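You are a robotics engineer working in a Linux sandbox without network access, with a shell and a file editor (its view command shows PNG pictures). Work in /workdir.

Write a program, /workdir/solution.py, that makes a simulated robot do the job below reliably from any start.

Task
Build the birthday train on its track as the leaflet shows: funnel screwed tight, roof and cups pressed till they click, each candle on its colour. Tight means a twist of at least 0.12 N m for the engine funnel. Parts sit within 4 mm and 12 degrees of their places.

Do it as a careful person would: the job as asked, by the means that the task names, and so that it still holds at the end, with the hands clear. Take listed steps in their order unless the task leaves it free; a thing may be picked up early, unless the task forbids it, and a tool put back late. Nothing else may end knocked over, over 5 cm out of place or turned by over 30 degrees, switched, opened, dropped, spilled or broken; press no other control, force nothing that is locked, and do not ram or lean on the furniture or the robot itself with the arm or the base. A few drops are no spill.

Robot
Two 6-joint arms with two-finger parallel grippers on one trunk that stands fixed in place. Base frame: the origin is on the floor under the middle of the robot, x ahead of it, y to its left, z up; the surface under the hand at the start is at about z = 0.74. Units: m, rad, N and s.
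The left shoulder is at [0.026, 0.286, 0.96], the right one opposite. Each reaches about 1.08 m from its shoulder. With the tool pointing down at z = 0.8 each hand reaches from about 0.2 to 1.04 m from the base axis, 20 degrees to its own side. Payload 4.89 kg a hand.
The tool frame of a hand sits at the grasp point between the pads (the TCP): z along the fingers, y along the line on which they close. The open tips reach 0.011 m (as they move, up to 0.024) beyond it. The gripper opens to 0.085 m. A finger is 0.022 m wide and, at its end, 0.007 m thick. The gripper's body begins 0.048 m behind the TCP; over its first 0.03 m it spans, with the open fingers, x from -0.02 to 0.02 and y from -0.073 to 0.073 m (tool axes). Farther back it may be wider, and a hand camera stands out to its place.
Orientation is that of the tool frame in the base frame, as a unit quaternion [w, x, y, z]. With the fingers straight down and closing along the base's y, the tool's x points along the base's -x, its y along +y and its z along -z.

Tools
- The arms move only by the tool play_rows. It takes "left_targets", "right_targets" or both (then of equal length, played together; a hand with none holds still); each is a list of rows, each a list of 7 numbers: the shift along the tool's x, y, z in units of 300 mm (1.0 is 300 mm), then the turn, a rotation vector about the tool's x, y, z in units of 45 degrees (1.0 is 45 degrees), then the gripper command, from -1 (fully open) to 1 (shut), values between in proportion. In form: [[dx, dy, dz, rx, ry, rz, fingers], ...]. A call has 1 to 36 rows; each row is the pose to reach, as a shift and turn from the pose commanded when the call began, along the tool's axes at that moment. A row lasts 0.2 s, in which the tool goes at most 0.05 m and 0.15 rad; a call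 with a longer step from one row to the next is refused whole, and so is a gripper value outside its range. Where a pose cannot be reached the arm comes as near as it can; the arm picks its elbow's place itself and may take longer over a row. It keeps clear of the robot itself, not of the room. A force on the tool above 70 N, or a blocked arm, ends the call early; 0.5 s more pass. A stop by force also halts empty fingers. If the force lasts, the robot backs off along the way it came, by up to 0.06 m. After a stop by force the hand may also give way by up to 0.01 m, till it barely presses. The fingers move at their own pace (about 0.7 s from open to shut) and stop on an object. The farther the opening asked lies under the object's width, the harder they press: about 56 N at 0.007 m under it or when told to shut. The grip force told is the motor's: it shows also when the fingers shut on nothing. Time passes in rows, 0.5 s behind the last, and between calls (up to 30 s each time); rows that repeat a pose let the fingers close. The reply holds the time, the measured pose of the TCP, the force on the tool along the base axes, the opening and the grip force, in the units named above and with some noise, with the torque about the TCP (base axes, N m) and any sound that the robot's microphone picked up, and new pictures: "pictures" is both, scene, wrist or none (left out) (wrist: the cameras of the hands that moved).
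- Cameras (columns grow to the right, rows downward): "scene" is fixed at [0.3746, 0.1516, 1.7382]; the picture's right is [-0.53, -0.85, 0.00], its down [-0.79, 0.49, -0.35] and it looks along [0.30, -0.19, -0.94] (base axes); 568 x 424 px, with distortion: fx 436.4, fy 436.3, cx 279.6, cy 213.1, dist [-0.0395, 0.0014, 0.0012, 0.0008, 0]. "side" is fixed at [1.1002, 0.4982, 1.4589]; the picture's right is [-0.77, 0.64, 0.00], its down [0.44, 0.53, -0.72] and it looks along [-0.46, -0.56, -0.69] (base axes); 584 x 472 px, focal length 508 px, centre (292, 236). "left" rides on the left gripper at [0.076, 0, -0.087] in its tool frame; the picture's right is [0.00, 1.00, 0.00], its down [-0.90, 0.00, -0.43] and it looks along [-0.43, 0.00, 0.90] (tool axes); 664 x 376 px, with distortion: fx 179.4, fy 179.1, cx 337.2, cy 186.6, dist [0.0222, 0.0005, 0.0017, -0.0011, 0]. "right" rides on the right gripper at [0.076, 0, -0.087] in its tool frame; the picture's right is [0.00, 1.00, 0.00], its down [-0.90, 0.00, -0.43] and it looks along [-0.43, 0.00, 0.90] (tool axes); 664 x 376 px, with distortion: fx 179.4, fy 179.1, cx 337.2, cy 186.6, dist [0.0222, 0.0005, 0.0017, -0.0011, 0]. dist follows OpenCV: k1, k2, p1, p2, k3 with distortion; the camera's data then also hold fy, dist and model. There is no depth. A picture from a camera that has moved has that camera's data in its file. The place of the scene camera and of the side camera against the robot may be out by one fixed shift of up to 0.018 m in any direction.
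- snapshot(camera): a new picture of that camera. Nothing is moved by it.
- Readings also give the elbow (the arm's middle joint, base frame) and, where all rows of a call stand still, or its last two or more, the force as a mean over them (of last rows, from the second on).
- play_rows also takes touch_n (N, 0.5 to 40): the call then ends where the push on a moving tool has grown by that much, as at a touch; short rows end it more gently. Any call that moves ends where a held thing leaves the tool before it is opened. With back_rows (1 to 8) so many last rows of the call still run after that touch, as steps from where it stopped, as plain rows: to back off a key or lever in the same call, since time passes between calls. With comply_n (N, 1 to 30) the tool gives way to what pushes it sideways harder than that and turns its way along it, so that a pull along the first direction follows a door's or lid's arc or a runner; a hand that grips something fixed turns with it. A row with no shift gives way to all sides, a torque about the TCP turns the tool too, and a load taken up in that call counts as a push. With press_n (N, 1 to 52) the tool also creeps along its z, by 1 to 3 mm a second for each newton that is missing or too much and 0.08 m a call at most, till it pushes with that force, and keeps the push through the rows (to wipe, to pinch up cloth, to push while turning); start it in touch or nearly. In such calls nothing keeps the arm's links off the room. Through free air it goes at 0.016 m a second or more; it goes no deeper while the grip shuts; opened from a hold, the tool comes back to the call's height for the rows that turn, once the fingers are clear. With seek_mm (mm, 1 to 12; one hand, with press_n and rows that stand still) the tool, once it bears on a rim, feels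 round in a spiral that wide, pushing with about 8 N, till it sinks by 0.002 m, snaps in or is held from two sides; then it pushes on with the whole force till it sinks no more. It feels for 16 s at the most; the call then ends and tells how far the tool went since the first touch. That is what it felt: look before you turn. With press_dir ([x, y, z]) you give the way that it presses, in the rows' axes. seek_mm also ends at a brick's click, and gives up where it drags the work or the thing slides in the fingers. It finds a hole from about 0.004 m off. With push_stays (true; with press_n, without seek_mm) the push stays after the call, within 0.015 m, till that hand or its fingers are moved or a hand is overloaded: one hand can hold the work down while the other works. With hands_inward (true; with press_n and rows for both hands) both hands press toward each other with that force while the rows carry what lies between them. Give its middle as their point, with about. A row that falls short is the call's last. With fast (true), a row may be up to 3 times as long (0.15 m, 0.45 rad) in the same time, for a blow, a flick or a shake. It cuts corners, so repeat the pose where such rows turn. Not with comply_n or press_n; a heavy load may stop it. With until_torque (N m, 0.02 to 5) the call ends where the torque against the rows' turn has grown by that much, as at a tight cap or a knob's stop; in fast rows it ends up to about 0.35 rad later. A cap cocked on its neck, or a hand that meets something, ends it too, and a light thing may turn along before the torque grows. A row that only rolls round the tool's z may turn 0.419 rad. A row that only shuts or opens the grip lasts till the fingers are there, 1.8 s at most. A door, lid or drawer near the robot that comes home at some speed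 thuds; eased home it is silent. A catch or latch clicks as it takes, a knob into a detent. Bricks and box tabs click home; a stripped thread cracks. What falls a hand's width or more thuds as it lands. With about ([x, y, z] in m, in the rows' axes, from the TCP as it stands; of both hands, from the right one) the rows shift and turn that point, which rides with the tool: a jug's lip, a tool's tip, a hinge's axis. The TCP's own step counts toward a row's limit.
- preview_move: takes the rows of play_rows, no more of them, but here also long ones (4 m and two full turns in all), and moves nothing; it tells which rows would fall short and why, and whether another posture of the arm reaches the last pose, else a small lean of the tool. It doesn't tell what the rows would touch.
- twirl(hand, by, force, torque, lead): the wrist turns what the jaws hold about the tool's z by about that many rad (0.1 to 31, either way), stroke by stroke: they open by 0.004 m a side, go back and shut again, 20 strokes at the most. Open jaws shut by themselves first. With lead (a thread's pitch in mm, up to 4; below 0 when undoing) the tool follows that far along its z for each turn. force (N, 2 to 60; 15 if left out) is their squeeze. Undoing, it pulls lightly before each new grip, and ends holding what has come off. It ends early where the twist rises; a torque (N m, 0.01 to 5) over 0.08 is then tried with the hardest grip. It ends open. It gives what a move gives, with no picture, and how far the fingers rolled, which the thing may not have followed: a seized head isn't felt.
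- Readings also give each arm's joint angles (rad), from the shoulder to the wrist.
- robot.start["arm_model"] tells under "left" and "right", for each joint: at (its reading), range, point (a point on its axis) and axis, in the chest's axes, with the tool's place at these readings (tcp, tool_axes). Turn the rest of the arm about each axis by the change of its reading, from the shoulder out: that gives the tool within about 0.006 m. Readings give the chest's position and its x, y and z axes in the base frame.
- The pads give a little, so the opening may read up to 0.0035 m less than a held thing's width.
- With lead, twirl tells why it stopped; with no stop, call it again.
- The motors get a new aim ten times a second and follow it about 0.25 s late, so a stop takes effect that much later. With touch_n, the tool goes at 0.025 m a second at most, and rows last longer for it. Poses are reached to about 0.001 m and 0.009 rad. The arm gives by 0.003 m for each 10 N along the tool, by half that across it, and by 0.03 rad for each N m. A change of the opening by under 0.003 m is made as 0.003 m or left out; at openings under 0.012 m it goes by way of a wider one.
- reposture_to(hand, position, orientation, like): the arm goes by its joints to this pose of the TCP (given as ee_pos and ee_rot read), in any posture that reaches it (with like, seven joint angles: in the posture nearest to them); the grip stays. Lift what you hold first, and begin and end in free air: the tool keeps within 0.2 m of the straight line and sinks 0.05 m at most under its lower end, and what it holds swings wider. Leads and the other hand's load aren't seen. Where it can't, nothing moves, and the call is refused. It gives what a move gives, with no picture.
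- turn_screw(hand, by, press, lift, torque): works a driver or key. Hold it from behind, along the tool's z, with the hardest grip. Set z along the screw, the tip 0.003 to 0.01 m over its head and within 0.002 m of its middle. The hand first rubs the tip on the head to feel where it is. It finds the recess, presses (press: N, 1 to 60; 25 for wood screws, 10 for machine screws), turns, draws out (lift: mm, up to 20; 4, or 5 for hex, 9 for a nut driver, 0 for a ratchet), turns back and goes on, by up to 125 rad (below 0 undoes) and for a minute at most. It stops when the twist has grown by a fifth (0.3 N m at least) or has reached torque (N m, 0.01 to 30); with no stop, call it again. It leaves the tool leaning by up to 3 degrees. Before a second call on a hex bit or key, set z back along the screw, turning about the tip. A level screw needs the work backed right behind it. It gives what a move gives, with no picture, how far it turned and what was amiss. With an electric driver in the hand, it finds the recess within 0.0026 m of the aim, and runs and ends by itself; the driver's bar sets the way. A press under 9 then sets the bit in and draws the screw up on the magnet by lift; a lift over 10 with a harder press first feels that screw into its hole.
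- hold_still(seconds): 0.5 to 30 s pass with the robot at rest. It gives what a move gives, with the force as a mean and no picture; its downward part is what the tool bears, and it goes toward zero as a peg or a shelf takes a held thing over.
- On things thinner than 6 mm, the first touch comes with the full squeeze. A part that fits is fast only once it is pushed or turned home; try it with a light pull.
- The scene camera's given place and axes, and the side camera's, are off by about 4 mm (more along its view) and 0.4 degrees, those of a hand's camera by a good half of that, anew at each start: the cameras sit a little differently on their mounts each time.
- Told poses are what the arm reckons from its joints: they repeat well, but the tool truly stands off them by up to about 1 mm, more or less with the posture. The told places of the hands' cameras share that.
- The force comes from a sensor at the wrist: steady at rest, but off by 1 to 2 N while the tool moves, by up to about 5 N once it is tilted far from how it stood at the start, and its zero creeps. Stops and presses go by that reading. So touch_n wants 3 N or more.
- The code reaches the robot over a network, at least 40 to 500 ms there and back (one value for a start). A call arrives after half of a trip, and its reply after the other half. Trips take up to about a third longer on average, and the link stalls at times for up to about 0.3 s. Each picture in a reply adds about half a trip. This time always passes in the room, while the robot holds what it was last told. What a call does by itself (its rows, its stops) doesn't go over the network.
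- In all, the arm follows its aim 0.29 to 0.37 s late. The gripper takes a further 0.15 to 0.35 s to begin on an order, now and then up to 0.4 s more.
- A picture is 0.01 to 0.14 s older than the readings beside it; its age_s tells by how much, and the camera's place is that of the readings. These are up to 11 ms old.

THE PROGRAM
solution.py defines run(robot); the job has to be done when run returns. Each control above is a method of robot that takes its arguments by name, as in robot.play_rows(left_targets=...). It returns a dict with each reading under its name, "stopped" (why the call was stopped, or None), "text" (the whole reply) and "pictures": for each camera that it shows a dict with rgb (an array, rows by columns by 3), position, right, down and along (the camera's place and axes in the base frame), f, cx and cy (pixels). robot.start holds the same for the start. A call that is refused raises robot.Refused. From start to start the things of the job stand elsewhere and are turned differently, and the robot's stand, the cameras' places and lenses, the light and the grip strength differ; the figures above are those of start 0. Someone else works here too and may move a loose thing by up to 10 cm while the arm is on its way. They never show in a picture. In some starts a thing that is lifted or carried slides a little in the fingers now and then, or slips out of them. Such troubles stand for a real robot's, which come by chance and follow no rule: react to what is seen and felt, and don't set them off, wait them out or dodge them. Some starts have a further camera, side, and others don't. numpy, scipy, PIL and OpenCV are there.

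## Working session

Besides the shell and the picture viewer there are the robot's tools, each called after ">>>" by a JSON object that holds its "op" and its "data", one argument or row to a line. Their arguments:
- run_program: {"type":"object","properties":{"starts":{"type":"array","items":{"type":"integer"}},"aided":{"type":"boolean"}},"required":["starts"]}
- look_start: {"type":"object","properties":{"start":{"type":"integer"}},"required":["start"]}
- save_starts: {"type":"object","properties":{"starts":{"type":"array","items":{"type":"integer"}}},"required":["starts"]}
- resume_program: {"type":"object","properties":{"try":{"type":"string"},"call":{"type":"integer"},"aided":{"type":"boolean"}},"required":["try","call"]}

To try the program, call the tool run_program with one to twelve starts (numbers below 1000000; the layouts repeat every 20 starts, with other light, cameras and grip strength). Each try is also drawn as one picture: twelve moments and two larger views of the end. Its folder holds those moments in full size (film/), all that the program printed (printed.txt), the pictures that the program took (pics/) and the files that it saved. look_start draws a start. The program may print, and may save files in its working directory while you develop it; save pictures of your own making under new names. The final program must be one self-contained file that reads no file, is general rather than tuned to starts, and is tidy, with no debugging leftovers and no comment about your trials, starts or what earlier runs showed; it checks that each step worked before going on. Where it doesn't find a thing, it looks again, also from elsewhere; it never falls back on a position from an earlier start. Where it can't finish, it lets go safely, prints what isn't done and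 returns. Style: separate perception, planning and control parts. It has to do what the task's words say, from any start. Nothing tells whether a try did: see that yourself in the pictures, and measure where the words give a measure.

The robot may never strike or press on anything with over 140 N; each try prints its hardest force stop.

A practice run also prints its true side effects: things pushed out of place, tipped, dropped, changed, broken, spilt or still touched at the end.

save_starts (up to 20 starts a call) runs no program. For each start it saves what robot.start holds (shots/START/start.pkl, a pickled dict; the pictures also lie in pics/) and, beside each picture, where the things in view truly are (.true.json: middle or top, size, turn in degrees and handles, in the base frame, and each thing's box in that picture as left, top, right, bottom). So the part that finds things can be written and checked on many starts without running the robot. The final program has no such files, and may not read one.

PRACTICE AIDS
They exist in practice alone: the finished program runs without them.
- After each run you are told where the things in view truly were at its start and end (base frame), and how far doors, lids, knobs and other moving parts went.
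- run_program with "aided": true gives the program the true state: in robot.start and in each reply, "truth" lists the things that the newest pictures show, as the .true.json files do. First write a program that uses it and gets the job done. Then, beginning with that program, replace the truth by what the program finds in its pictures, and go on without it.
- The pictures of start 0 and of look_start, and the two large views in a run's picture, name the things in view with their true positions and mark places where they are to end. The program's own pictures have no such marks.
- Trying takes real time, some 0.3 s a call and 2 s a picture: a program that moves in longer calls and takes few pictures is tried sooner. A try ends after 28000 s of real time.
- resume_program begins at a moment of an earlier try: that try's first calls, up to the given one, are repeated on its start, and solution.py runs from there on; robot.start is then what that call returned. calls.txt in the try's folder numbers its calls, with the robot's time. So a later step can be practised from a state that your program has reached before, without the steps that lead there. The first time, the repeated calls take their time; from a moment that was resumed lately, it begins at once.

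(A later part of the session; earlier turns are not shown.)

View /tmp/m5018.png

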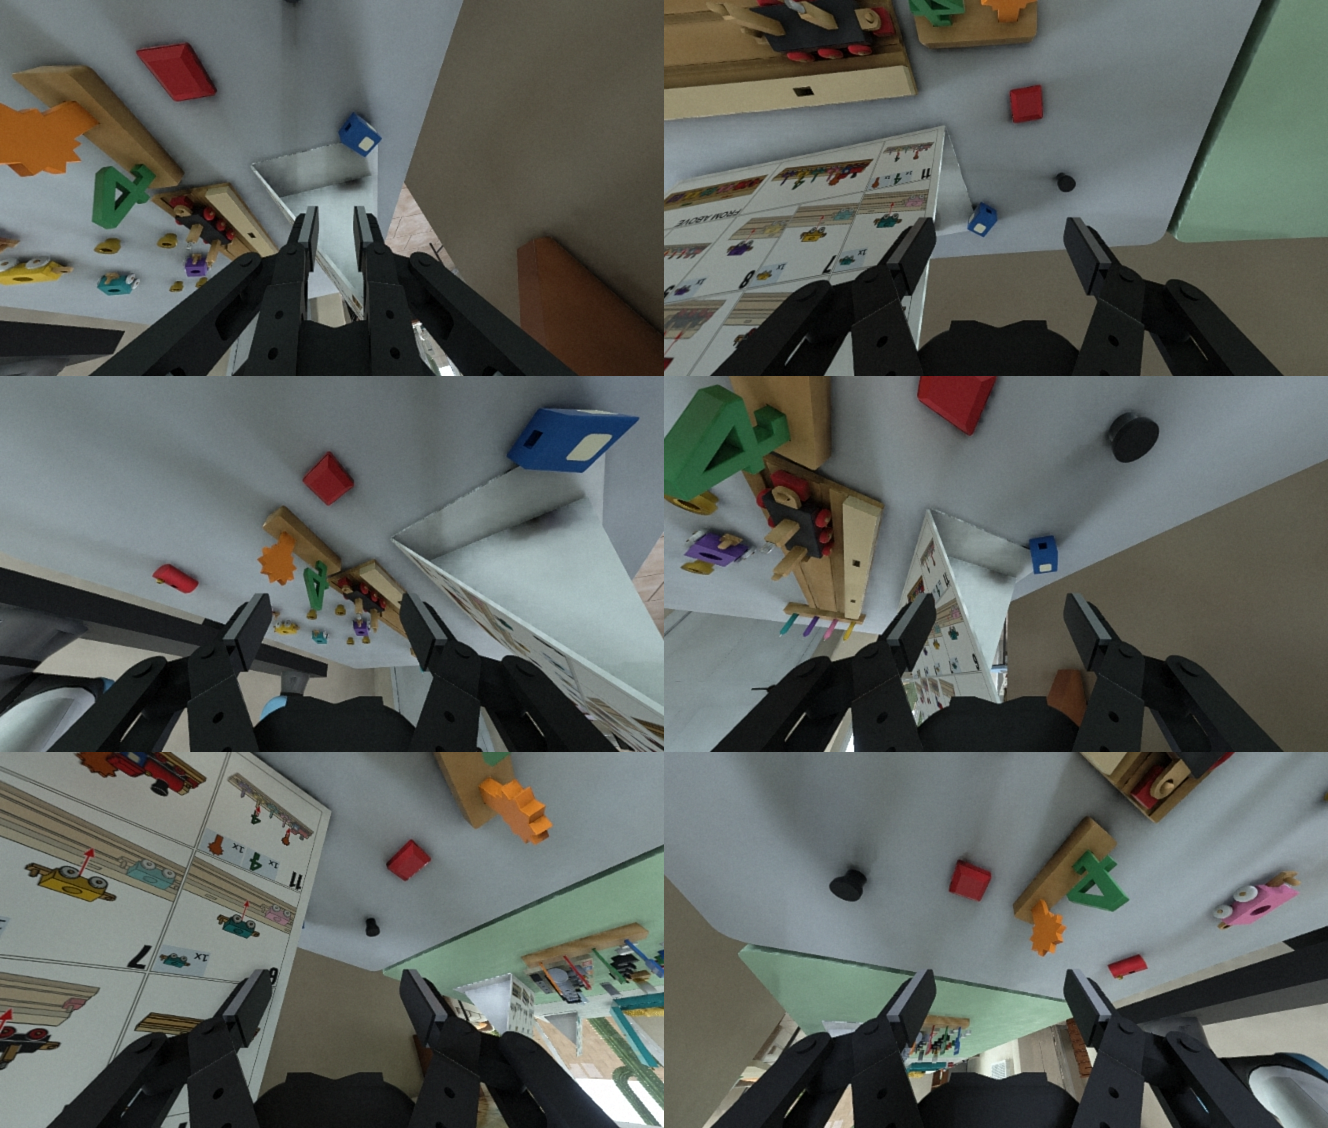

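```bash
cd /workdir && cat dev/build.py dev/rs.sh dev/dumps.py; ls dev; cat src/b1_gripper.py; grep -n -i "leaflet" src/b_shapes.py src/e_world.py src/d_fitting.py
```

```text
import glob,sys,re
src=[open(f).read() for f in sorted(glob.glob('/workdir/src/*.py'))]
s=''.join(src)
if 'final' in sys.argv:
    s=''.join(l for l in s.splitlines(True) if not re.match(r'\s*log\(',l))
else:
    s+='\n\n'+open('/workdir/dev/logger.py').read()
    for f in sys.argv[1:]: s+='\n\n'+open(f).read()
open('/workdir/solution.py','w').write(s); compile(s,'solution.py','exec'); print(len(s.splitlines()),'lines')
#!/bin/bash
# rs.sh RUN CALL "DROPS" [TILT] [WHERE]
echo "STATE='/workdir/runs/$1/state$2.pkl'; DROP=($3); PDROP=1; TILT=${4:-.4}; WHERE=(${5:-.2,.8})" > dev/st.py; python dev/build.py dev/st.py dev/resume.py dev/drops.py
exec(open('/workdir/dev/lib2.py').read())
def log(*a): pass
def heading(T): return np.arctan2(T[1,0],T[0,0])
class FakeHand:
    known=True; base=None; firm=False
    def __init__(s,T): s.pose=T
def load_dump(f):
    d=pickle.load(open(f,'rb')); w=World(); N={t.name:t for t in w.things}
    held=None; views=[]
    for n,(base,local,P,firm,built) in d['world'].items():
        t=N[n]; t.base,t.local,t.firm=N.get(base),local,firm
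        if base in('left','right'): t.base=FakeHand(P@inverse(local)); held=t
    for v in d['views']:
        p=dict(v['pic']); p['rgb']=cv2.imdecode(p['png'],1)
        V=View(p,v['camera'],[(finger_shapes(round(v['gap']/MM)),v['tool'])]); V.tool=v['tool']; V.gap=v['gap']
        if held: V.blockers.append((held.solid,v['tool']@held.local))
        views.append(V)
    return w,N,views,held
def fv(v,k=1000,d=2): return '('+' '.join(f'{x*k:.{d}f}' for x in v)+')'
def dd(A,B): return fv(A[:3,3]-B[:3,3])+fv(rotvec_of(A[:3,:3]@B[:3,:3].T),57.3)
def diag(view,bodies,others,s=2,name='',half=None):
    """green: inlier, yellow: found off, red: not found"""
    im=cv2.resize(np.clip(view.rgb[...,::-1]*150,0,255).astype(np.uint8),None,fx=s,fy=s,interpolation=cv2.INTER_CUBIC); allp=[]
    for b,v,T,e in body_edges([view],bodies,others):
        P=bodies[b].pose@T; found,w=find_edges(view,e,P,2.5); px=view.project(apply(P,e.points)); miss=np.linalg.norm(found-px,axis=1); allp.append(px)
        for p,m,ww,sd in zip(px,miss,w,e.sides):
            u=((p+.5)*s-.5).round().astype(int)
            c=(0,0,255) if ww<.04 else (0,255,0) if m<.9 else (0,255,255)
            if sd[0]==sd[1]: c=(255,100,0) if c!=(0,255,0) else (255,255,0)
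            im[u[1]:u[1]+2,u[0]:u[0]+2]=c
    if allp:
        a=np.vstack(allp); lo=np.maximum((a.min(0)-12)*s,0).astype(int); hi=((a.max(0)+12)*s).astype(int); im=im[lo[1]:hi[1],lo[0]:hi[0]].copy()
    cv2.putText(im,name,(2,12),0,0.45,(0,0,255),1)
    return im
def sheet(ims,W=1700,out='/workdir/view/a.png'):
    rows=[[]]
    for im in ims:
        if sum(i.shape[1]+4 for i in rows[-1])+im.shape[1]>W and rows[-1]: rows.append([])
        rows[-1].append(im)
    R=[np.hstack([np.pad(i,((0,4+max(j.shape[0] for j in r)-i.shape[0]),(0,4),(0,0))) for i in r]) for r in rows]
    w=max(r.shape[1] for r in R); cv2.imwrite(out,np.vstack([np.pad(r,((0,0),(0,w-r.shape[1]),(0,0))) for r in R]))
def group_body(w,t,unc=None,focus=None):
    g=w.firm_group(t); return Body([(x.solid,inverse(g[0].pose)@x.pose) for x in g],g[0].pose,ON_TABLE if unc is None else unc,focus=focus),g
class FH:
    load=None
    def __init__(s,side,arm): s.side=side; s.arm=Arm.__new__(Arm); s.arm.__dict__.update(arm)
    def is_above(s,T): return False
    @property
    def pose(s): return s.arm.tool_pose((0.42, np.copysign(0.52, s.arm.base[1]), TABLE_Z + 0.33))
def load_state(f):
    st=pickle.load(open(f,'rb')); w=World(); N={t.name:t for t in w.things}
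    for n,(base,local,P,firm,built) in st['world'].items():
        t=N[n]; t.base,t.local,t.firm=N.get(base),local,firm
    H=[FH(s,h[0]) for s,h in zip(('left','right'),st['hands'])]
    return w,N,H,steps_of(w,*st['orders'])
tl=lambda T:round(np.degrees(np.arccos(np.clip(-T[2,2],-1,1))))
def pic_view(run,n,side,statefile,gap=.085):
    import json
    st=pickle.load(open(statefile,'rb')); _,mount,told,_,_=st['hands'][side=='right']
    p=json.load(open(f'{run}/pics/{n:03d}_{side}.json')); p['rgb']=cv2.imread(f'{run}/pics/{n:03d}_{side}.png')[...,::-1].copy()
    C=camera_of(p); R=C[:3,:3]@told.T; tool=pose(C[:3,3]-R@np.array([.076,0,-.087]),R)
    return View(p,tool@mount,[(finger_shapes(round(gap/MM)),tool)])
base0.py
build.py
bundle.py
chk.py
drops.py
dumps.py
e1.py
e2.py
e3.py
e4.py
e5.py
ed.py
fit1.pkl
fit1.py
fit2.pkl
fit2.py
fit3.py
fit4.py
geo.py
inj.py
l1.py
lib.py
lib2.py
logger.py
mont.py
nth.py
pshapes.py
q1.py
q2.py
q3.py
q4.py
q5.py
q6.py
q7.py
q8.py
resume.py
rs.sh
seq.py
show.py
slid.py
st.py
stat.py
swing.py
t1.py
t2.py
t3.py
t4.py
t5.py
t6.py
t7.py
t8.py
truth.py
up.py
upto.py
verbose.py
world0.pkl
world1.pkl
world2.pkl
world3.pkl
world4.pkl
world5.pkl
world6.pkl
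world7.pkl
world8.pkl
world9.pkl


def tip_of(gap):
    """How far the fingertips reach beyond the TCP at an opening."""
    return np.sqrt(0.0575 ** 2 - (gap / 2 - 0.0057) ** 2) - 0.033


def finger_pieces(gap_mm, grow):
    g, tip = gap_mm / 2, tip_of(gap_mm * MM) / MM
    pieces = [box(-20 - grow, 20 + grow, -74, 74, -100, -48 + grow, "black")]
    for s in (-1, 1):
        inner = s * (g - grow / 3)
        pieces += [
            box(-11 - grow, 11 + grow, inner, s * (g + 7 + grow), tip - 38, tip + grow, "black"),
            box(-8 - grow, 8 + grow, s * (g + 5), s * (g + 14 + grow), tip - 38, tip - 5 + grow, "black"),
            prism([(inner, tip - 37 + grow), (s * (g + 31 + grow), tip - 42 + grow),
                   (s * (72 + grow), -60), (s * min(g - grow, 5), -60)], -19 - grow, 19 + grow, "black", "x")]
    return pieces


@functools.lru_cache(None)
def finger_shapes(gap_mm, grow=3):
    """What the fingers hide from the hand's own camera, in the tool frame."""
    return Solid(finger_pieces(gap_mm, grow))


@functools.lru_cache(None)
def hand_shape(gap_mm):
    """The whole hand with its camera and wrist, in the tool frame."""
    return Solid(finger_pieces(gap_mm, 0) + [
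        lathe([(42, -215), (42, -98)], "black", sides=8), lathe([(60, -300), (60, -200)], "black", sides=8),
        box(-57, -20, -17, 17, -122, -84, "black"), box(20, 97, -28, 28, -120, -80, "black")])
src/b_shapes.py:109:LEAFLET_LEAN = turn([-30.4 * DEG, 0, 0])
src/b_shapes.py:110:LEAFLET_WAGONS = [(321, 41), (347, 41), (373, 41), (399, 41)]
src/b_shapes.py:111:LEAFLET_FIGURES = [(143, 68), (199, 62)]
src/b_shapes.py:114:def on_leaflet(outline, behind=0.0):
src/b_shapes.py:115:    return ring(outline, behind, "y") @ LEAFLET_LEAN.T
src/b_shapes.py:119:    """The two large pictures of the finished train, by which the leaflet is found."""
src/b_shapes.py:121:    return [Piece([on_leaflet(outline, -0.2), on_leaflet(outline)], "print") for outline in outlines]
src/b_shapes.py:124:def leaflet_pieces():
src/b_shapes.py:127:    return [Piece([on_leaflet(sheet), on_leaflet(sheet, 15)], "paper"),
src/b_shapes.py:168:LEAFLET = Kind(leaflet_pieces(), "paper")
src/b_shapes.py:169:LEAFLET_PRINTS = Solid(print_pieces())
src/e_world.py:79:        self.track, self.leaflet = Thing("track", TRACK), Thing("leaflet", LEAFLET)
src/e_world.py:88:        self.things = [self.track, self.leaflet, *self.racks, self.chassis, *self.wagons.values(), self.boiler,
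src/e_world.py:111:                find = (self.find_leaflet if thing is self.leaflet else self.find_rack if thing in self.racks
src/e_world.py:184:    def find_leaflet(self, leaflet, views):
src/e_world.py:185:        """The leaflet stands somewhere behind the track and faces it."""
src/e_world.py:190:        view = max(views, key=lambda v: Pattern([v], LEAFLET_PRINTS, guesses[len(guesses) // 2]).area)
src/e_world.py:191:        score, T = best_match(LEAFLET_PRINTS, [(view, T) for T in guesses], self.solids())
src/e_world.py:193:            leaflet.put(T)
src/e_world.py:195:    def read_leaflet(self, view):
src/e_world.py:197:        T = Pattern([view], LEAFLET_PRINTS, self.leaflet.pose).climb(sliding_steps(6 * MM, 2 * DEG), 12)[1]
src/e_world.py:198:        body = Body([(LEAFLET_PRINTS, np.eye(4))], T, spread(8, 1, 0.3, 3))
src/e_world.py:199:        fit_bodies([view], [body], self.solids(self.leaflet), spans=(9, 6, 4))
src/e_world.py:202:        for colours, spots in ((self.wagons, LEAFLET_WAGONS), (self.figures, LEAFLET_FIGURES)):
src/e_world.py:203:            pixels = view.project(apply(body.pose, np.array([on_leaflet(window + spot) for spot in spots]) * MM))
src/e_world.py:207:        self.leaflet.put(body.pose)
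src/e_world.py:214:            if thing.known and thing.base is None and thing is not self.leaflet:
src/e_world.py:259:            if thing.known and thing is not self.leaflet:
```

```bash
cd /workdir && cat src/b_shapes.py; cat src/a_geometry.py
```

```text
# Every part has its origin at the bottom, with x toward the rear of the train.

def running_gear(half_length, axles, colour):
    """Wheels, the eye in front and the pin behind."""
    end = half_length + 12
    tongue = np.vstack([arc((-end, 0), 7.4, 90, 270, 9), [(-half_length, -7.4), (-half_length, 7.4)]])
    pieces = [prism(tongue, 15.3, 20.7, "wood", smooth=True),
              lathe([(3.9, 15.3), (3.9, 20.7)], HOLE, (-end, 0), sides=16),
              box(half_length, end + 6.9, -6.8, 6.8, 8, 13.5, "wood"),
              lathe([(3, 13.5), (3, 25.4), (1.7, 26.9)], "wood", (end, 0), sides=12)]
    for x, s in itertools.product(axles, (-1, 1)):
        rim = [(9.7, s * 18.9), (10.4, s * 19.7), (10.4, s * 22.7), (9.7, s * 23.5)]
        pieces += [lathe(rim, colour, (x, 10.5), "y", 16),
                   lathe([(3, s * 17), (3, s * 24.5)], "wood", (x, 10.5), "y", 8)]
    return pieces


def wagon_pieces(colour):
    return [box(-28, 28, -17, 17, 8, 28, colour),
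            lathe([(9.2, 17), (9.2, 28)], HOLE)] + running_gear(28, (-16, 16), "white")


def chassis_pieces():
    return [box(-49.7, 49.7, -16.7, 16.7, 8.8, 21.7, "black"),
            square_post([(5.1, 21.7), (5.1, 49.6), (3.6, 51.6)], "wood", -22),
            lathe([(3, 51.6), (3, 61.4)], "steel", (-22, 0), sides=12),
            square_post([(5.1, 21.7), (5.1, 59.3), (3.6, 61.3)], "wood", 32),
            lathe([(3, 61.3), (3, 67), (2.2, 68)], "wood", (32, 0), sides=12),
            ] + running_gear(50, (-34, 0, 34), "red")


def boiler_pieces():
    barrel = np.vstack([arc((0, 15.15), 16.45, -67, 67, 9), arc((0, 15.15), 16.45, 113, 247, 9)])
    return [prism(barrel, -27.7, 34.7, "red", "x", True),
            square_post([(5.3, 0), (5.3, 30.3)], HOLE),
            lathe([(5.45, 30.3), (5.45, 34.8), (2.45, 37.8)], "brass", (24, 0), sides=16),
            lathe([(7.8, -29.8), (7.8, -27.7)], "brass", (0, 15.15), "x", 16)]


def cab_pieces():
    window = rounded_rectangle(-8.1, 8.1, 18.4, 34.8, 2.5)
    return [prism(rounded_rectangle(-16.9, 16.9, -16.9, 16.9, 1.5), 0, 40.1, "blue", smooth=True),
            square_post([(5.35, 0), (5.35, 40.1)], HOLE),
            ] + [prism(window, s * 16, s * 17, "cream", axis, True) for axis in "xy" for s in (-1, 1)]


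def roof_pieces():
    return [prism(rounded_rectangle(-21, 21, -21, 21, 1.5), 0, 8, "red", smooth=True),
            square_post([(20.5, 8), (13.5, 15)], "red"),
            lathe([(3.4, 0), (3.4, 7.5)], HOLE, sides=12)]


def funnel_pieces():
    return [lathe([(8.85, 0), (8.85, 12.4)], "black"),
            lathe([(8.85, 12.4), (12.7, 21.5), (12.7, 29.25)], "black")]


def cup_pieces():
    return [lathe([(7.75, 0), (8.75, 1), (8.75, 10.8)], "brass"),
            lathe([(13.5, 10.8), (13.5, 18.65)], "brass"),
            lathe([(6.7, 3), (6.7, 18.65)], HOLE), lathe([(6.7, 18.3), (7.05, 18.65)], HOLE)]


def candle_pieces(colour):
    return [lathe([(5.1, 0), (5.9, 0.8), (5.9, 63.6), (1.5, 70)], colour, sides=16)]


def sun_pieces():
    middle = (0, 66.3)
    tips, dips = arc(middle, 25.6, 90, 450, 11), arc(middle, 18.8, 72, 432, 11)
    outlines = [rectangle(-9.85, 9.85, 0, 60)] + [[middle, dips[k], tips[k], dips[k + 1]] for k in range(10)]
    return [prism(outline, -3.8, 3.8, "orange", "y") for outline in outlines]


def number_pieces():
    outlines = [rectangle(-9.65, 9.65, 0, 30), rectangle(-0.9, 9.65, 30, 92), rectangle(-28.85, 18.6, 44.55, 54),
                [(-28.85, 54), (-18.1, 54), (-0.9, 79.8), (-0.9, 92), (-4, 92)]]
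    return [prism(outline, -3.7, 3.7, "green", "y") for outline in outlines]


TRACK_SLOTS = [(110.8, 54.9, 11), (300.7, 54.9, 11)]
CANDLE_HOLES = [(x, 0, 5) for x in (-63, -21, 21, 63)]
FIGURE_HOLES = [(x, 0, 5) for x in (-35, 35)]


def track_pieces():
    """The origin is under the buffer's pin."""
    strips = [(-37.45, -24.6, "wood"), (-24.6, -17.1, "groove"), (-17.1, 17.1, "wood"),
              (17.1, 24.6, "groove"), (24.6, 69.8, "wood")]
    return [box(-14, 462, y0, y1, 0, 13.95, material) for y0, y1, material in strips] + [
        box(-14, 462, 39.8, 69.8, 13.95, 25, "maple"),
        box(-11.6, 6.5, -9.75, 9.75, 13.95, 25, "red"),
        lathe([(3, 25), (3, 36.6), (1.7, 38.1)], "wood", sides=12),
    ] + [box(x - 10.3, x + 10.3, y - 4.3, y + 4.3, z, 25, HOLE) for x, y, z in TRACK_SLOTS]


def candle_rack_pieces():
    return [prism(rounded_rectangle(-84.6, 84.6, -21.9, 21.9, 3), 0, 23, "wood", smooth=True)] + [
        lathe([(6.85, z), (6.85, 23)], HOLE, (x, y), sides=16) for x, y, z in CANDLE_HOLES]


def figure_rack_pieces():
    return [prism(rounded_rectangle(-64.8, 64.8, -17.9, 17.9, 3), 0, 23.2, "wood", smooth=True)] + [
        box(x - 11, x + 11, -4.5, 4.5, z, 23.2, HOLE) for x, _, z in FIGURE_HOLES]


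LEAFLET_LEAN = turn([-30.4 * DEG, 0, 0])
LEAFLET_WAGONS = [(321, 41), (347, 41), (373, 41), (399, 41)]
LEAFLET_FIGURES = [(143, 68), (199, 62)]


def on_leaflet(outline, behind=0.0):
    return ring(outline, behind, "y") @ LEAFLET_LEAN.T


def print_pieces():
    """The two large pictures of the finished train, by which the leaflet is found."""
    outlines = rectangle(263.3, 418.5, 28.9, 64.6), [(99, 42), (243, 22), (251, 45), (108, 64)]
    return [Piece([on_leaflet(outline, -0.2), on_leaflet(outline)], "print") for outline in outlines]


def leaflet_pieces():
    """The sheet and the room that its stand takes behind it."""
    sheet = rectangle(-4, 438, 0, 313)
    return [Piece([on_leaflet(sheet), on_leaflet(sheet, 15)], "paper"),
            prism([(3, 0), (190, 0), (110, 182)], 0, 434, "paper", "x")]


@dataclass(frozen=True)
class Grip:
    """The pads close along `axis` on a point of a part; their tips pass it by `depth` (mm)."""
    point: tuple
    axis: str
    width: float
    depth: float
    penalty: float = 0.0


class Kind:
    """What all things of one sort share; `turns` is the order of their symmetry about z."""

    def __init__(self, pieces, colour, turns=1, grips=(), falls=(), coupling=0):
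        self.coupling = coupling * MM
        self.solid, self.colour, self.turns, self.grips = Solid(pieces), colour, turns, grips
        coloured = np.vstack([piece.rings.reshape(-1, 3) for piece in pieces if piece.material == colour])
        self.heart = (coloured.min(0) + coloured.max(0)) / 2
        self.symmetries = [pose(rotation=turn_z(2 * np.pi * k / turns)) for k in range(turns)]
        self.facings = [np.eye(4)] + [pose(rotation=turn_z(np.pi))] * (turns == 1)
        self.rests = [np.eye(4)] + [self.solid.resting_on(down) for down in falls]

    def settled(self, T, tolerance=3 * MM):
        """A pose that is nearly one of the rests on the table, made exactly so; any other is left as it is."""
        ups = [(T @ twin)[:3, :3] @ rest[2, :3] for twin in self.symmetries for rest in self.rests]
        up = max(ups, key=lambda up: up[2])
        level = nudged(T, np.r_[0, 0, 0, np.cross(up, UP)], apply(T, self.solid.centre))
        height = lowest(self.solid, level) - TABLE_Z
        return raised(level, -height) if up[2] > np.cos(9 * DEG) and abs(height) < tolerance else T


ROUND = 24
THIN = 10 * MM
SIDES, ENDS, TOP = [(0, 1, 0), (0, -1, 0)], [(1, 0, 0), (-1, 0, 0)], [(0, 0, 1)]
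WAGON_COLOURS = ("pink", "teal", "yellow", "purple")

TRACK = Kind(track_pieces(), "wood")
LEAFLET = Kind(leaflet_pieces(), "paper")
LEAFLET_PRINTS = Solid(print_pieces())
CANDLE_RACK = Kind(candle_rack_pieces(), "wood", 2)
FIGURE_RACK = Kind(figure_rack_pieces(), "wood", 2)
CHASSIS_GRIPS = [Grip((0, 0, 15), "y", 47, 5)] + [
    Grip(post, axis, 10.2, 8, 2) for post in ((-22, 0, 38), (32, 0, 46)) for axis in "xy"]
BOILER_GRIPS = [Grip((3, 0, 15), "y", 33, 7), Grip((2.7, 0, 15), "x", 64, 7, 1.5)] + [
    Grip((x, 0, 15), "y", 33, 7, 2) for x in (-17, 24)]
WAGON_GRIPS = [Grip((0, 0, 15), "y", 47, 5), Grip((0, 0, 25), "y", 34, 2, 2)] + [
    Grip((0, y, z), "x", 56, 2, 3) for y in (-15, 15) for z in (11, 25)]
CAB_GRIPS = [Grip((0, 0, 28), "y", 34, 9), Grip((0, 0, 15), "y", 34, 6, 1.5)]
ROOF_GRIPS = [Grip((0, 0, 5), "y", 42, 2.5), Grip((0, 0, 5), "y", 42, 0.8, 1)]
FUNNEL_GRIPS = [Grip((0, 0, 25), "y", 25.6, 8), Grip((0, 0, 6), "y", 17.7, 4, 2)]
CUP_GRIPS = [Grip((0, 0, 15), "y", 27, 2), Grip((0, 0, 5), "y", 17.5, 3, 2)]
CANDLE_GRIPS = [Grip((0, 0, 52), "y", 12, 8)]
SUN_GRIPS = [Grip((0, 0, 70), "y", 8, 8), Grip((0, 0, 66), "x", 48.7, 11, 1.5), Grip((0, 0, 45), "y", 8, 5, 3)] + [
    Grip((0, 1.3, z), "x", 19.7, 2, 4) for z in (12, 30)]
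NUMBER_GRIPS = [Grip((2, 0, 74), "y", 8, 8), Grip((-5.1, 0, 49), "x", 47.5, 7, 2.5)] + [
    Grip((x, 0, z), "y", 8, 4, 3) for x, z in ((-15, 54), (4, 52))] + [
    Grip((x, y, z), "x", width, 2, 4) for x, z, width in ((0, 15, 19.3), (-5.1, 49, 47.5)) for y in (-1.3, 1.3)]

CHASSIS = Kind(chassis_pieces(), "black", 1, CHASSIS_GRIPS, SIDES, 62)
BOILER = Kind(boiler_pieces(), "red", 1, BOILER_GRIPS, SIDES + ENDS + TOP)
CAB = Kind(cab_pieces(), "blue", 4, CAB_GRIPS, ENDS[:1] + TOP)
ROOF = Kind(roof_pieces(), "red", 4, ROOF_GRIPS, ENDS[:1] + TOP)
FUNNEL = Kind(funnel_pieces(), "black", ROUND, FUNNEL_GRIPS, ENDS[:1] + TOP)
CUP = Kind(cup_pieces(), "brass", ROUND, CUP_GRIPS, [(1, 0, 0), (1, 0, 0.4)] + TOP)
SUN = Kind(sun_pieces(), "orange", 2, SUN_GRIPS, SIDES[:1])
NUMBER = Kind(number_pieces(), "green", 1, NUMBER_GRIPS, SIDES)
WAGONS = {colour: Kind(wagon_pieces(colour), colour, 1, WAGON_GRIPS, SIDES + TOP, 40) for colour in WAGON_COLOURS}
CANDLES = {colour: Kind(candle_pieces(colour), colour, ROUND, CANDLE_GRIPS, ENDS[:1]) for colour in WAGON_COLOURS}
"""Build the birthday train on its track, in the order of the leaflet.

The file has four layers:
  shapes      solid models of the kit and the gripper, made of convex pieces
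  perception  finds these models in the pictures and measures their poses
  planning    arm kinematics, collision tests and the choice of grasps
  control     motions, insertions and the checks after each step

Lengths are in metres and poses are 4x4 matrices, except in the shape
definitions, which are in millimetres.
"""
import colorsys
import contextlib
import functools
import itertools
import re
from dataclasses import dataclass, field

import cv2
import numpy as np
from scipy.linalg import block_diag
from scipy.ndimage import distance_transform_edt, gaussian_filter
from scipy.spatial import ConvexHull
from scipy.spatial.transform import Rotation

MM = 0.001
DEG = np.pi / 180
UP = np.array([0.0, 0.0, 1.0])
TABLE_Z = 0.74


# =============================================================================
# Rigid motions
# =============================================================================

def pose(position=(0, 0, 0), rotation=None):
    T = np.eye(4)
    T[:3, 3] = position
    if rotation is not None:
        T[:3, :3] = rotation
    return T


def at(*point_mm):
    return pose(np.array(point_mm) * MM)


def turn(rotvec):
    return cv2.Rodrigues(np.asarray(rotvec, float))[0]


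def turn_z(angle):
    return turn([0.0, 0.0, angle])


def rotvec_of(R):
    return Rotation.from_matrix(R[:3, :3]).as_rotvec()


def inverse(T):
    return pose(-T[:3, :3].T @ T[:3, 3], T[:3, :3].T)


def apply(T, points):
    return np.asarray(points, float) @ T[:3, :3].T + T[:3, 3]


def shifted(T, shift):
    return pose(T[:3, 3] + shift, T[:3, :3])


def raised(T, height):
    return shifted(T, height * UP)


def unit(v):
    return v / (np.linalg.norm(v, axis=-1, keepdims=True) + 1e-12)


def wrap(angle, period=2 * np.pi):
    return (angle + period / 2) % period - period / 2


def angle_between(a, b):
    return np.arccos(np.clip(unit(a) @ unit(b), -1, 1))


def turn_onto(a, b):
    """The shortest rotation that takes direction a to direction b."""
    axis = np.cross(a, b)
    return turn((unit(axis) if np.linalg.norm(axis) > 1e-9 else np.array([1.0, 0, 0])) * angle_between(a, b))


def nudged(T, delta, about):
    """A pose after a small shift (delta[:3]) and a turn (delta[3:]) about a point."""
    R = turn(delta[3:])
    return pose(about + R @ (T[:3, 3] - about) + delta[:3], R @ T[:3, :3])


def line(A, B, step):
    """Poses from A (left out) straight to B."""
    shift, spin = (B - A)[:3, 3], rotvec_of(inverse(A) @ B)
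    count = 1 + int(max(np.linalg.norm(shift) / step, np.linalg.norm(spin) / 0.13))
    return [pose(A[:3, 3] + s * shift, A[:3, :3] @ turn(s * spin)) for s in np.linspace(0, 1, count + 1)[1:]]


# =============================================================================
# Shapes
# =============================================================================

HOLE = "hole"


class Piece:
    """A convex solid through a stack of rings (mm); of material HOLE, it is cut out."""

    def __init__(self, rings, material, smooth=False):
        self.rings = rings = np.asarray(rings, float) * MM
        self.material = material
        m, n, _ = rings.shape
        ahead = np.roll(rings, -1, 1)
        caps = np.cross(rings, ahead).sum(1)[[0, -1]]
        sides = np.cross(ahead[1:] - rings[:-1], rings[1:] - ahead[:-1]).reshape(-1, 3)
        on_face = np.vstack([rings[0, 0], rings[-1, 0], rings[:-1].reshape(-1, 3)])
        normals = np.vstack([caps, sides])
        normals /= np.linalg.norm(normals, axis=1, keepdims=True)
        normals *= np.sign(((on_face - rings.mean((0, 1))) * normals).sum(1))[:, None]
        self.normals, self.offsets = normals, (normals * on_face).sum(1)
        face = 2 + np.arange((m - 1) * n).reshape(m - 1, n)
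        below = np.vstack([np.zeros(n, int), face]).ravel()
        above = np.vstack([face, np.ones(n, int)]).ravel()
        self.starts = np.vstack([rings.reshape(-1, 3), rings[:-1].reshape(-1, 3)])
        self.ends = np.vstack([ahead.reshape(-1, 3), rings[1:].reshape(-1, 3)])
        self.left = normals[np.concatenate([below, np.roll(face, 1, 1).ravel()])]
        self.right = normals[np.concatenate([above, face.ravel()])]
        self.sharp = (self.left * self.right).sum(1) < np.cos(25 * DEG)
        if smooth:
            self.sharp[m * n:] = False


def ring(outline, level, axis="z"):
    """A flat outline at `level` along an axis; it lies in the two other axes, in their order."""
    return np.insert(np.asarray(outline, float), "xyz".index(axis), level, axis=1)


def prism(outline, low, high, material, axis="z", smooth=False):
    return Piece([ring(outline, low, axis), ring(outline, high, axis)], material, smooth)


def rectangle(x0, x1, y0, y1):
    return [(x0, y0), (x1, y0), (x1, y1), (x0, y1)]


def box(x0, x1, y0, y1, z0, z1, material):
    return prism(rectangle(x0, x1, y0, y1), z0, z1, material)


def arc(centre, radius, first, last, count):
    angles = np.linspace(first, last, count) * DEG
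    return np.asarray(centre) + radius * np.stack([np.cos(angles), np.sin(angles)], 1)


def lathe(profile, material, centre=(0, 0), axis="z", sides=24):
    """A round piece from its (radius, level) profile."""
    grow = 1 + (np.pi / sides) ** 2 / 3
    return Piece([ring(arc(centre, r * grow, 0, 360, sides + 1)[:-1], z, axis) for r, z in profile],
                 material, True)


def square_post(profile, material, x=0.0):
    """A square piece from its (half width, level) profile."""
    return Piece([ring(rectangle(x - h, x + h, -h, h), z) for h, z in profile], material)


def rounded_rectangle(x0, x1, y0, y1, r):
    return np.vstack([arc((x1 - r, y1 - r), r, 0, 90, 3), arc((x0 + r, y1 - r), r, 90, 180, 3),
                      arc((x0 + r, y0 + r), r, 180, 270, 3), arc((x1 - r, y0 + r), r, 270, 360, 3)])


class Solid:
    """A union of convex pieces less its holes."""

    def __init__(self, pieces):
        self.pieces = pieces = sorted(pieces, key=lambda p: p.material == HOLE)
        self.count = sum(p.material != HOLE for p in pieces)
        self.materials = np.array([p.material for p in pieces])
        for name in ("normals", "offsets", "starts", "ends", "left", "right", "sharp"):
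            setattr(self, name, np.concatenate([getattr(p, name) for p in pieces]))
        sizes = [len(p.offsets) for p in pieces]
        self.first_face = np.cumsum([0] + sizes[:-1])
        self.piece_of_face = np.repeat(np.arange(len(pieces)), sizes)
        self.edge_of_hole = np.repeat(self.materials == HOLE, [len(p.starts) for p in pieces])
        self.vertices = np.vstack([p.rings.reshape(-1, 3) for p in pieces[:self.count]])
        self.low, self.high = self.vertices.min(0), self.vertices.max(0)
        self.centre = (self.low + self.high) / 2
        self.radius = np.linalg.norm(self.vertices - self.centre, axis=1).max()

    def outline(self):
        """Points along all edges, a few millimetres apart."""
        points = np.vstack([np.linspace(a, b, 2 + min(int(np.linalg.norm(b - a) / (4 * MM)), 24))
                            for a, b in zip(self.starts[~self.edge_of_hole], self.ends[~self.edge_of_hole])])
        return points[np.unique(np.round(points / (2 * MM)), axis=0, return_index=True)[1]]

    def cast(self, origin, rays):
        """Distance, material and normal where unit rays from one origin first hit."""
        depth = np.full(len(rays), np.inf)
        material = np.full(len(rays), "", "U8")
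        normal = np.zeros((len(rays), 3))
        to_centre = self.centre - origin
        near = np.flatnonzero(to_centre @ to_centre - (rays @ to_centre) ** 2 < self.radius ** 2)
        if not len(near):
            return depth, material, normal
        slope = (rays[near] @ self.normals.T).astype(np.float32)
        slope[np.abs(slope) < 1e-9] = 1e-9
        reach = (self.offsets - self.normals @ origin).astype(np.float32) / slope
        entering = np.where(slope < 0, reach, np.float32(-9))
        enter = np.maximum.reduceat(entering, self.first_face, 1)
        leave = np.minimum.reduceat(np.where(slope > 0, reach, np.float32(9)), self.first_face, 1)
        start = enter[:, :self.count]
        inside = np.zeros(start.shape, bool)
        for _, k in itertools.product(range(2), range(self.count, len(self.pieces))):
            cut = (enter[:, k, None] < start + 0.02 * MM) & (start < leave[:, k, None])
            start = np.where(cut, leave[:, k, None], start)
            inside |= cut
        start = np.where((start < leave[:, :self.count] - 0.03 * MM) & (start > 0), start, np.inf)
        piece = start.argmin(1)
        rows = np.arange(len(near))
        face = np.where(self.piece_of_face == piece[:, None], entering, -99).argmax(1)
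        depth[near] = start[rows, piece]
        material[near] = np.where(inside[rows, piece], HOLE, self.materials[piece])
        material[np.isinf(depth)] = ""
        normal[near] = self.normals[face]
        return depth, material, normal

    def distance(self, points):
        """A lower bound of each point's distance from the solid, holes taken as filled."""
        planes = points @ self.normals.T - self.offsets
        return np.maximum.reduceat(planes, self.first_face, 1)[:, :self.count].min(1)

    def is_near(self, points, margin):
        points = points[((points > self.low - margin) & (points < self.high + margin)).all(1)]
        return len(points) > 0 and self.distance(points).min() < margin

    def resting_on(self, down):
        """The pose in which the solid lies on a level with its side in direction `down`."""
        planes = ConvexHull(self.vertices).equations
        plane = planes[np.argmax(planes[:, :3] @ down / -(planes[:, :3] @ self.centre + planes[:, 3]))]
        return pose(-plane[3] * UP, turn_onto(plane[:3], -UP))


def lowest(solid, T):
    return (solid.vertices @ T[2, :3]).min() + T[2, 3]


def highest(solid, T):
    return (solid.vertices @ T[2, :3]).max() + T[2, 3]


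def touches(solid, T, others, margin):
    """Whether a solid comes within a margin of any of some (solid, pose) pairs."""
    back = inverse(T)
    for other, other_pose in others:
        relative = back @ other_pose
        middle = apply(relative, other.centre)
        if np.linalg.norm(middle - np.clip(middle, solid.low, solid.high)) > other.radius + margin:
            continue
        if (solid.is_near(apply(relative, other.outline), margin)
                or other.is_near(apply(inverse(relative), solid.outline), margin)):
            return True
    return False
```

```bash
cd /workdir && export OMP_NUM_THREADS=1 && python dev/build.py && cat dev/logger.py && cat dev/t4.py && cat dev/drops.py dev/resume.py
```

```text
2500 lines
import pickle, time
_N=[0]
_print=print
def print(*a,**k):
    with open('log.txt','a') as f: _print(*a,file=f)
    if str(a[0]).startswith(('Setback','Not done','Done','Giving')): _print(*a)
def _f(v,k=1000,d=2): return '('+' '.join(f'{x*k:.{d}f}' for x in v)+')'
def _d(A,B):
    return _f(A[:3,3]-B[:3,3])+_f(rotvec_of(A[:3,:3]@B[:3,:3].T),57.3)
def _ov(view,placed,centre,half=70,s=3,name=''):
    pts=[]
    for i,(so,T) in enumerate(placed):
        if np.linalg.norm(apply(T,so.centre)-centre)>so.radius+.06: continue
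        e=visible_edges(view,so,T,placed[:i]+placed[i+1:],most=400)
        if len(e.points): pts.append(view.project(apply(T,e.points)))
    c=view.project(np.array(centre)); lo=np.clip(c-half,0,np.maximum(view.size-2*half,0)).astype(int); hi=lo+2*half
    im=np.clip(view.rgb[lo[1]:hi[1],lo[0]:hi[0],::-1]*150,0,255).astype(np.uint8)
    im=cv2.resize(im,None,fx=s,fy=s,interpolation=cv2.INTER_CUBIC)
    for P in pts:
        for u in ((P-lo+.5)*s-.5).round().astype(int):
            if 0<=u[0]<im.shape[1] and 0<=u[1]<im.shape[0]: im[u[1],u[0]]=(0,255,0)
    cv2.putText(im,name,(2,12),0,0.45,(0,0,255),1)
    return im
def _save(name,views,placed,centre,**k):
    _N[0]+=1
    cv2.imwrite(f'ov{_N[0]:03d}_{name.replace(" ","_")}.jpg',np.hstack([_ov(v,placed,centre,name=name,**k) for v in views]))
def _extra(hand):
    t=hand.link.reading['text'].split('\n')
    return ' | '.join(l for l in t if not l.startswith(('left','right','chest','t:'))).replace("the force on the tool changed by as much as was asked; the commanded pose now lies on the row's line, as far along as the tool got",'touch')[:300]
_fit=fit_bodies; LAST={}
def fit_bodies(views,bodies,*a,**k):
    old=[b.pose for b in bodies]; r=_fit(views,bodies,*a,**k)
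    LAST['fit']=' '.join(f'm{b.match:.2f}{_d(b.pose,o)}' for b,o in zip(bodies,old)); return r
_bf=best_fit
def best_fit(views,gs,*a,**k):
    old=[b.pose for b in gs]; r=_bf(views,gs,*a,**k)
    LAST['fit']=' '.join(f'*m{b.match:.2f}{_d(b.pose,o)}' if b is r else f'm{b.match:.2f}' for b,o in zip(gs,old)); return r
def log(what,*a):
    if what=='calibrate':
        hand,target,views,e=a; print('CAL',hand.side,target.name,LAST['fit'],e is not None and _f(e[:3,3])+_f(rotvec_of(e),57.3))
    elif what=='leaflet':
        print('LEAF',a[1],LAST['fit']); _dump('leaf',[a[0]],a[2])
    elif what=='setback':
        b=LAST['b']; b.hands=b.crew.hands; print('  SETBACK call',CALLS[0],'t',b.link.reading['t'],[(h.side,h.load and h.load.name,_f(h.pose[:3,3],1,3),h.gap,h.asked_gap) for h in b.hands],_extra(b.hands[0]))
    elif what=='survey': print('SURVEY missing',[t.name for t in a[0].missing()])
    elif what=='search':
        print('  search missing',[t.name for t in a[0].missing()]); _dump('search',[a[2]],a[0])
    elif what=='rack': print('    rack',a[0].name,_f(a[1][:3,3],1,3),'%.2f %.2f'%a[2:])
    elif what=='spot': print('    spot',_f(a[0],1,3),'%.3f'%a[1])
    elif what=='anyhow':
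        t,views,bodies,merits,spot,world=a; o=np.argsort(merits)[::-1]
        print('  anyhow',t.name,len(views),*['%.2f/%.2f up%.2f'%(merits[k],bodies[k].match,bodies[k].pose[2,2]) for k in o[:5]],len(o) and _f(apply(bodies[o[0]].pose,t.solid.centre),1,3),'cpu %.0f'%time.process_time(),flush=True)
        _save('anyhow '+t.name,views,world.solids(t)+(bodies[o[0]].placed() if len(o) else []),spot,half=50); _dump('anyhow',views,world,(t.name,spot,len(o) and bodies[o[0]].pose))
    elif what=='move':
        if VERBOSE: print('    move',_d(a[0].pose,a[1]))
    elif what=='pick':
        part,views,seen,world=a; print('--',part.name,'seen',seen,LAST['fit'],_f(part.pose[:3,3],1,3)); _save('pick '+part.name,views,world.solids(),part.middle); _dump('pick',views,world)
    elif what=='grip':
        hand,tr=a; print('  grip',hand.side,tr.grasp.grip.axis,'tilt %.0f gap %.1f'%(np.degrees(np.arccos(min(1,-hand.pose[2,2]))),hand.gap*1000),'F',_f(hand.force,1,1),'N',hand.link.reading[hand.side+'_grasp_force'],'' if tr.step.base else 'STOPOVER')
    elif what=='fit': LAST['bodies']=[a[0]]
    elif what=='refit': LAST['bodies'].append(a[0])
    elif what=='inhand':
        hand,part,body,view,world=a; bodies=LAST['bodies']; d=inverse(hand.pose); c=pose(part.solid.centre)
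        print('  inhand',*['%sm%.2f%s'%('*'*(b is body),b.match,_d(d@b.pose@c,part.local@c)) for b in bodies],'gap %.1f'%(hand.gap*1000)); _save('inhand '+part.name,[view],body.placed()+world.solids(part),part.middle); _dump('inhand',[view],world,hand.pose)
    elif what=='target':
        step,views,seen,world=a; print('  target',seen,LAST['fit']); _save('target '+step.part.name,views,world.solids(step.part),step.goal()[:3,3]); _dump('target',views,world)
    elif what in('felt','sought','pressed','twirled','dragged'):
        if what=='dragged': print('  drag by',_f(a[2],d=0))
        hand,T=a[:2]; r=hand.link.reading; print('  '+what,_d(hand.pose,T),'F',_f(hand.force,1,1),'M',r[hand.side+'_wrist_torque'],'gap %.1f'%(hand.gap*1000),_extra(hand))
    elif what=='placed':
        p,b,views,world=a; c=pose(p.solid.centre); print('  placed' if len(views)<3 else '  final',p.name,'m%.2f'%b.match,'REFUTED'*int(b.is_refuted),_d(inverse(world.track.pose)@b.pose@c,inverse(world.track.pose)@p.pose@c),_f((inverse(world.track.pose)@b.pose)[:2,3],d=1) if p.kind.coupling else '')
        if len(views)<3: _save('placed '+p.name,views,world.solids(p)+b.placed(),p.middle); _dump('placed',views,world)
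    elif what=='inspect':
        _dump('inspect',a[2],a[0]); _save('inspect',a[2],a[0].solids(),apply(a[0].track.pose,(.22,0,0)),half=180,s=1)
    elif what=='begin':
        b=a[0]; steps=b.steps; b.hands=b.crew.hands
        if LAST.get('call')==CALLS[0]: return
        LAST['call']=CALLS[0]; print('  t',b.link.reading['t'],'cpu %.0f'%time.process_time(),'call',CALLS[0],flush=True)
        pickle.dump(dict(world=_state(b.world),hands=[(h.arm.__dict__,h.mount,h.told_mount,h.home,h.asked_gap) for h in b.hands],
            done=[s.done for s in steps],orders=([s.part.name.split()[0] for s in steps[5:9]],[s.part.kind.colour for s in steps[:-3:-1]])),open(f'state{CALLS[0]}.pkl','wb'))
VERBOSE=0; CALLS=[0]
def _state(world): return {t.name:(getattr(t.base,'name',getattr(t.base,'side',None)),t.local,t.pose if t.known else None,t.firm,None) for t in world.things}
def _dump(name,views,world,extra=None):
    pickle.dump(dict(world=_state(world),extra=extra,views=[dict(pic=v.pic,camera=v.camera,gap=v.gap,tool=v.blockers[0][1]) for v in views]),open(f'd{_N[0]:03d}_{name}_{CALLS[0]}.pkl','wb'))
_view=Hand.view
def _view2(s):
    v=_view(s); p=s.link.reading['pictures'][s.side]; v.pic={k:p[k] for k in('f','fy','cx','cy','dist')}; v.pic['png']=cv2.imencode('.jpg',p['rgb'],[1,97,cv2.IMWRITE_JPEG_SAMPLING_FACTOR,cv2.IMWRITE_JPEG_SAMPLING_FACTOR_444])[1]; v.gap=s.gap; return v
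Hand.view=_view2
_call=Link.call
def _call2(s,name,**k):
    r=_call(s,name,**k); CALLS[0]+=1
    if 'heard' in r['text'] and 'snap' not in r['text']: print('   HEARD',[l for l in r['text'].split('\n') if 'heard' in l],'call',CALLS[0])
    return r
Link.call=_call2
_bi=Builder.__init__
def _bi2(s,robot): _bi(s,robot); LAST['b']=s
Builder.__init__=_bi2

def heading(T): return np.arctan2(T[1, 0], T[0, 0])
# Monte Carlo of the planner: t4.py mode seed n [part indices]
exec(open('/workdir/dev/dumps.py').read())
import collections
mode=sys.argv[1]; rng=np.random.default_rng(int(sys.argv[2])); n=int(sys.argv[3]); ks=list(map(int,sys.argv[4:])) or list(range(19))
F={}
for f in sorted([min(glob.glob(d+'/state*.pkl'),key=lambda f:int(f.split('state')[1][:-4])) for d in glob.glob('runs/01[5-9]_start*')+glob.glob('runs/02*_start*') if glob.glob(d+'/state[23][0-9].pkl')]): F[int(f.split('start')[1].split('/')[0])%20]=f
res=collections.defaultdict(list)
def solve(P,step):
    out=[]; t0=time.process_time()
    for i in range(6):
        try: p=P.plan(step)
        except NoGrasp:
            try: h,T,sh=P.dragging(step.part)
            except Setback: out.append('!!'); break
            out.append(f'drag{tl(T)}'+fv(sh[:2],d=0)); step.part.put(shifted(step.part.pose,sh)); continue
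        out.append(f"{p.hand.side[0]}{p.grasp.grip.axis}{p.grasp.grip.width:.0f}p{p.grasp.penalty:.0f}:{tl(p.pick.tool)}/{tl(p.place.tool)}")
        if p.step is step: break
        p.step.part.put(p.place.part if p.step.base else p.step.part.kind.settled(p.place.part,.008),p.step.base)
    else: out.append('!!loop')
    return out,time.process_time()-t0
if mode=='plain':
    for L in sorted(F):
        w,N,H,steps=load_state(F[L]); P=Planner(w,H); o=[]; T=0
        for s in steps:
            out,t=solve(P,s); T+=t; s.part.put(s.goal(),s.base)
            if len(out)>1 or not out[0].endswith('p0:0/0'): o.append(s.part.name+' '+'>'.join(out))
        print(L,round(T),o,flush=True)
    sys.exit()
for i in range(n):
    L=rng.choice(sorted(F)); k=ks[i%len(ks)]; w,N,H,steps=load_state(F[L]); P=Planner(w,H)
    for s in steps[:k]: s.part.put(s.goal(),s.base)
    s=steps[k]; t=s.part
    if mode=='move' and t.base: continue
    for _ in range(200):
        a=rng.uniform(0,7); r=rng.uniform(.04,.1); ri=0
        if mode=='any':
            side=rng.choice([-1,1]); c=apply(w.leaflet.pose,(.217+side*(.217+rng.uniform(.02,.16)),rng.uniform(-.08,.16),0))
            if t.base: t=t.base
            T=pose((0,0,.74),turn_z(a if t not in w.racks else heading(t.pose)+rng.uniform(-.4,.4))); T=shifted(T,(c-apply(T,t.solid.centre))*(1,1,0))
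            if min(np.linalg.norm((c-h.arm.base)[:2]) for h in H)>1.03 or touches(t.solid,T,[(o.solid,o.pose) for o in w.things if o is not t and o.base is not t],.015): continue
            break
        elif mode=='move': T=nudged(t.pose,np.array([r*np.cos(a),r*np.sin(a),0,0,0,rng.uniform(-.3,.3)]),t.middle)
        else:
            ri=rng.integers(1,len(t.kind.rests)); c=t.middle+rng.uniform(0,1)*(s.goal()[:3,3]-t.middle)+rng.normal(0,.02,3)
            T=pose((0,0,.74),turn_z(a))@t.kind.rests[ri]; T=shifted(T,(c-apply(T,t.solid.centre))*(1,1,0))
        c=apply(T,t.solid.centre)
        if not touches(t.solid,T,w.solids(t),.003) and .36<c[0]<1.1 and -.56<c[1]<.5: break
    else: continue
    t.put(T); out,tt=solve(P,s); t=s.part; name=t.name.split()[-1] if 'cup' not in t.name else 'cup'
    res[name,ri].append(('!!' not in out[-1],len(out),tt))
    if '!!' in out[-1] or tt>25 or '-v' in mode: print(i,L,t.name,ri,apply(inverse(w.leaflet.pose),c)[:2].round(3),c.round(3),round(heading(T)/DEG),out,round(tt,1),flush=True)
    if '!!' in out[-1]: pickle.dump((F[L],k,T),open(f'/tmp/fail_{mode}_{sys.argv[2]}_{i}.pkl','wb'))
for k,v in sorted(res.items()): v=np.array(v,float); print(k,'n',len(v),'ok',int(v[:,0].sum()),'transfers %.1f'%v[:,1].mean(),'cpu %.1f max %.1f'%(v[:,2].mean(),v[:,2].max()))
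# practice only: let parts fall on the way, to exercise the recovery
_rng=np.random.default_rng(); _dropped=set(); _deliver=Builder.deliver
def _deliver2(s,tr):
    step,hand=tr.step,tr.hand; part=step.part
    if part.name.split()[-1] in DROP or part.name in DROP:
      if part not in _dropped and step.base and _rng.random()<PDROP:
        hand.follow([raised(hand.pose,tr.pick.lift)]); _dropped.add(part); goal=raised(tr.place.tool,tr.place.lift)
        cs=hand.arm.route(hand.pose,goal,hand.spread,s.crew.obstacles(hand),hand.load); path=[]; last=hand.pose
        for c in cs: path+=hand.arm.between(last,c,.01); last=c
        T=path[int(len(path)*_rng.uniform(*WHERE))]
        for k in range(40):
            d=unit(T[:3,2]+_rng.normal(0,TILT,3)*(1,1,0)); U=hand.arm.tool_pose(T[:3,3]+(0,0,.002*k),d,hand.arm.slack_and_roll(T)[1])
            if d[2]<-.5 and s.crew.is_clear(hand,U): T=U; break
        s.crew.bring(hand,T); print('DROP',part.name,_f(part.middle,1,3),'up %.2f'%part.pose[2,2])
        part.put(part.pose); hand.load=None; hand.set_gap(min(hand.gap+.02,.085))
        raise Setback(f'practice drop of the {part.name}')
    return _deliver(s,tr)
Builder.deliver=_deliver2
_co=Builder.carry_out
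def _wt(s):
    for step in s.steps:
        log("begin", s)
        if not step.done:
            try: persist(functools.partial(s.carry_out, step), functools.partial(s.recover, step))
            except Setback:
                print('Giving up on',step.part.name); s.let_go()
                if step.part.kind.coupling or step.part.kind is CUP: raise
    raise Setback('end of practice')
Builder.work_through=_wt
ATTEMPTS=4
def _bi3(b,robot):
    st=pickle.load(open(STATE,'rb')); CALLS[0]=int(STATE.split('state')[-1][:-4]); LAST['b']=b
    b.link,b.world=Link(robot),World(); b.crew=Crew.__new__(Crew); b.crew.world=b.world; b.crew.hands=[]
    for side,(arm,mount,told,home,gap) in zip(('left','right'),st['hands']):
        h=Hand.__new__(Hand); h.link,h.side,h.mount,h.told_mount,h.home,h.asked_gap,h.load=b.link,side,mount,told,home,gap,None
        h.arm=Arm.__new__(Arm); h.arm.__dict__.update(arm); b.crew.hands.append(h)
    b.scout=Scout(b.crew,b.world); b.planner=Planner(b.world,b.crew.hands); N={t.name:t for t in b.world.things}; built={}
    for n,(base,local,_,firm,bt) in st['world'].items():
        t=N[n]; t.base,t.local,t.firm=N.get(base),local,firm; built[n]=bt
    steps=steps_of(b.world,*st['orders'])
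    for s,d in zip(steps,st.get('done') or [built[s.part.name] for s in steps]): s.done=s.seated=bool(d)
    b.steps,b.taken_from=[],None; b.prepare=lambda:steps
Builder.__init__=_bi3
```

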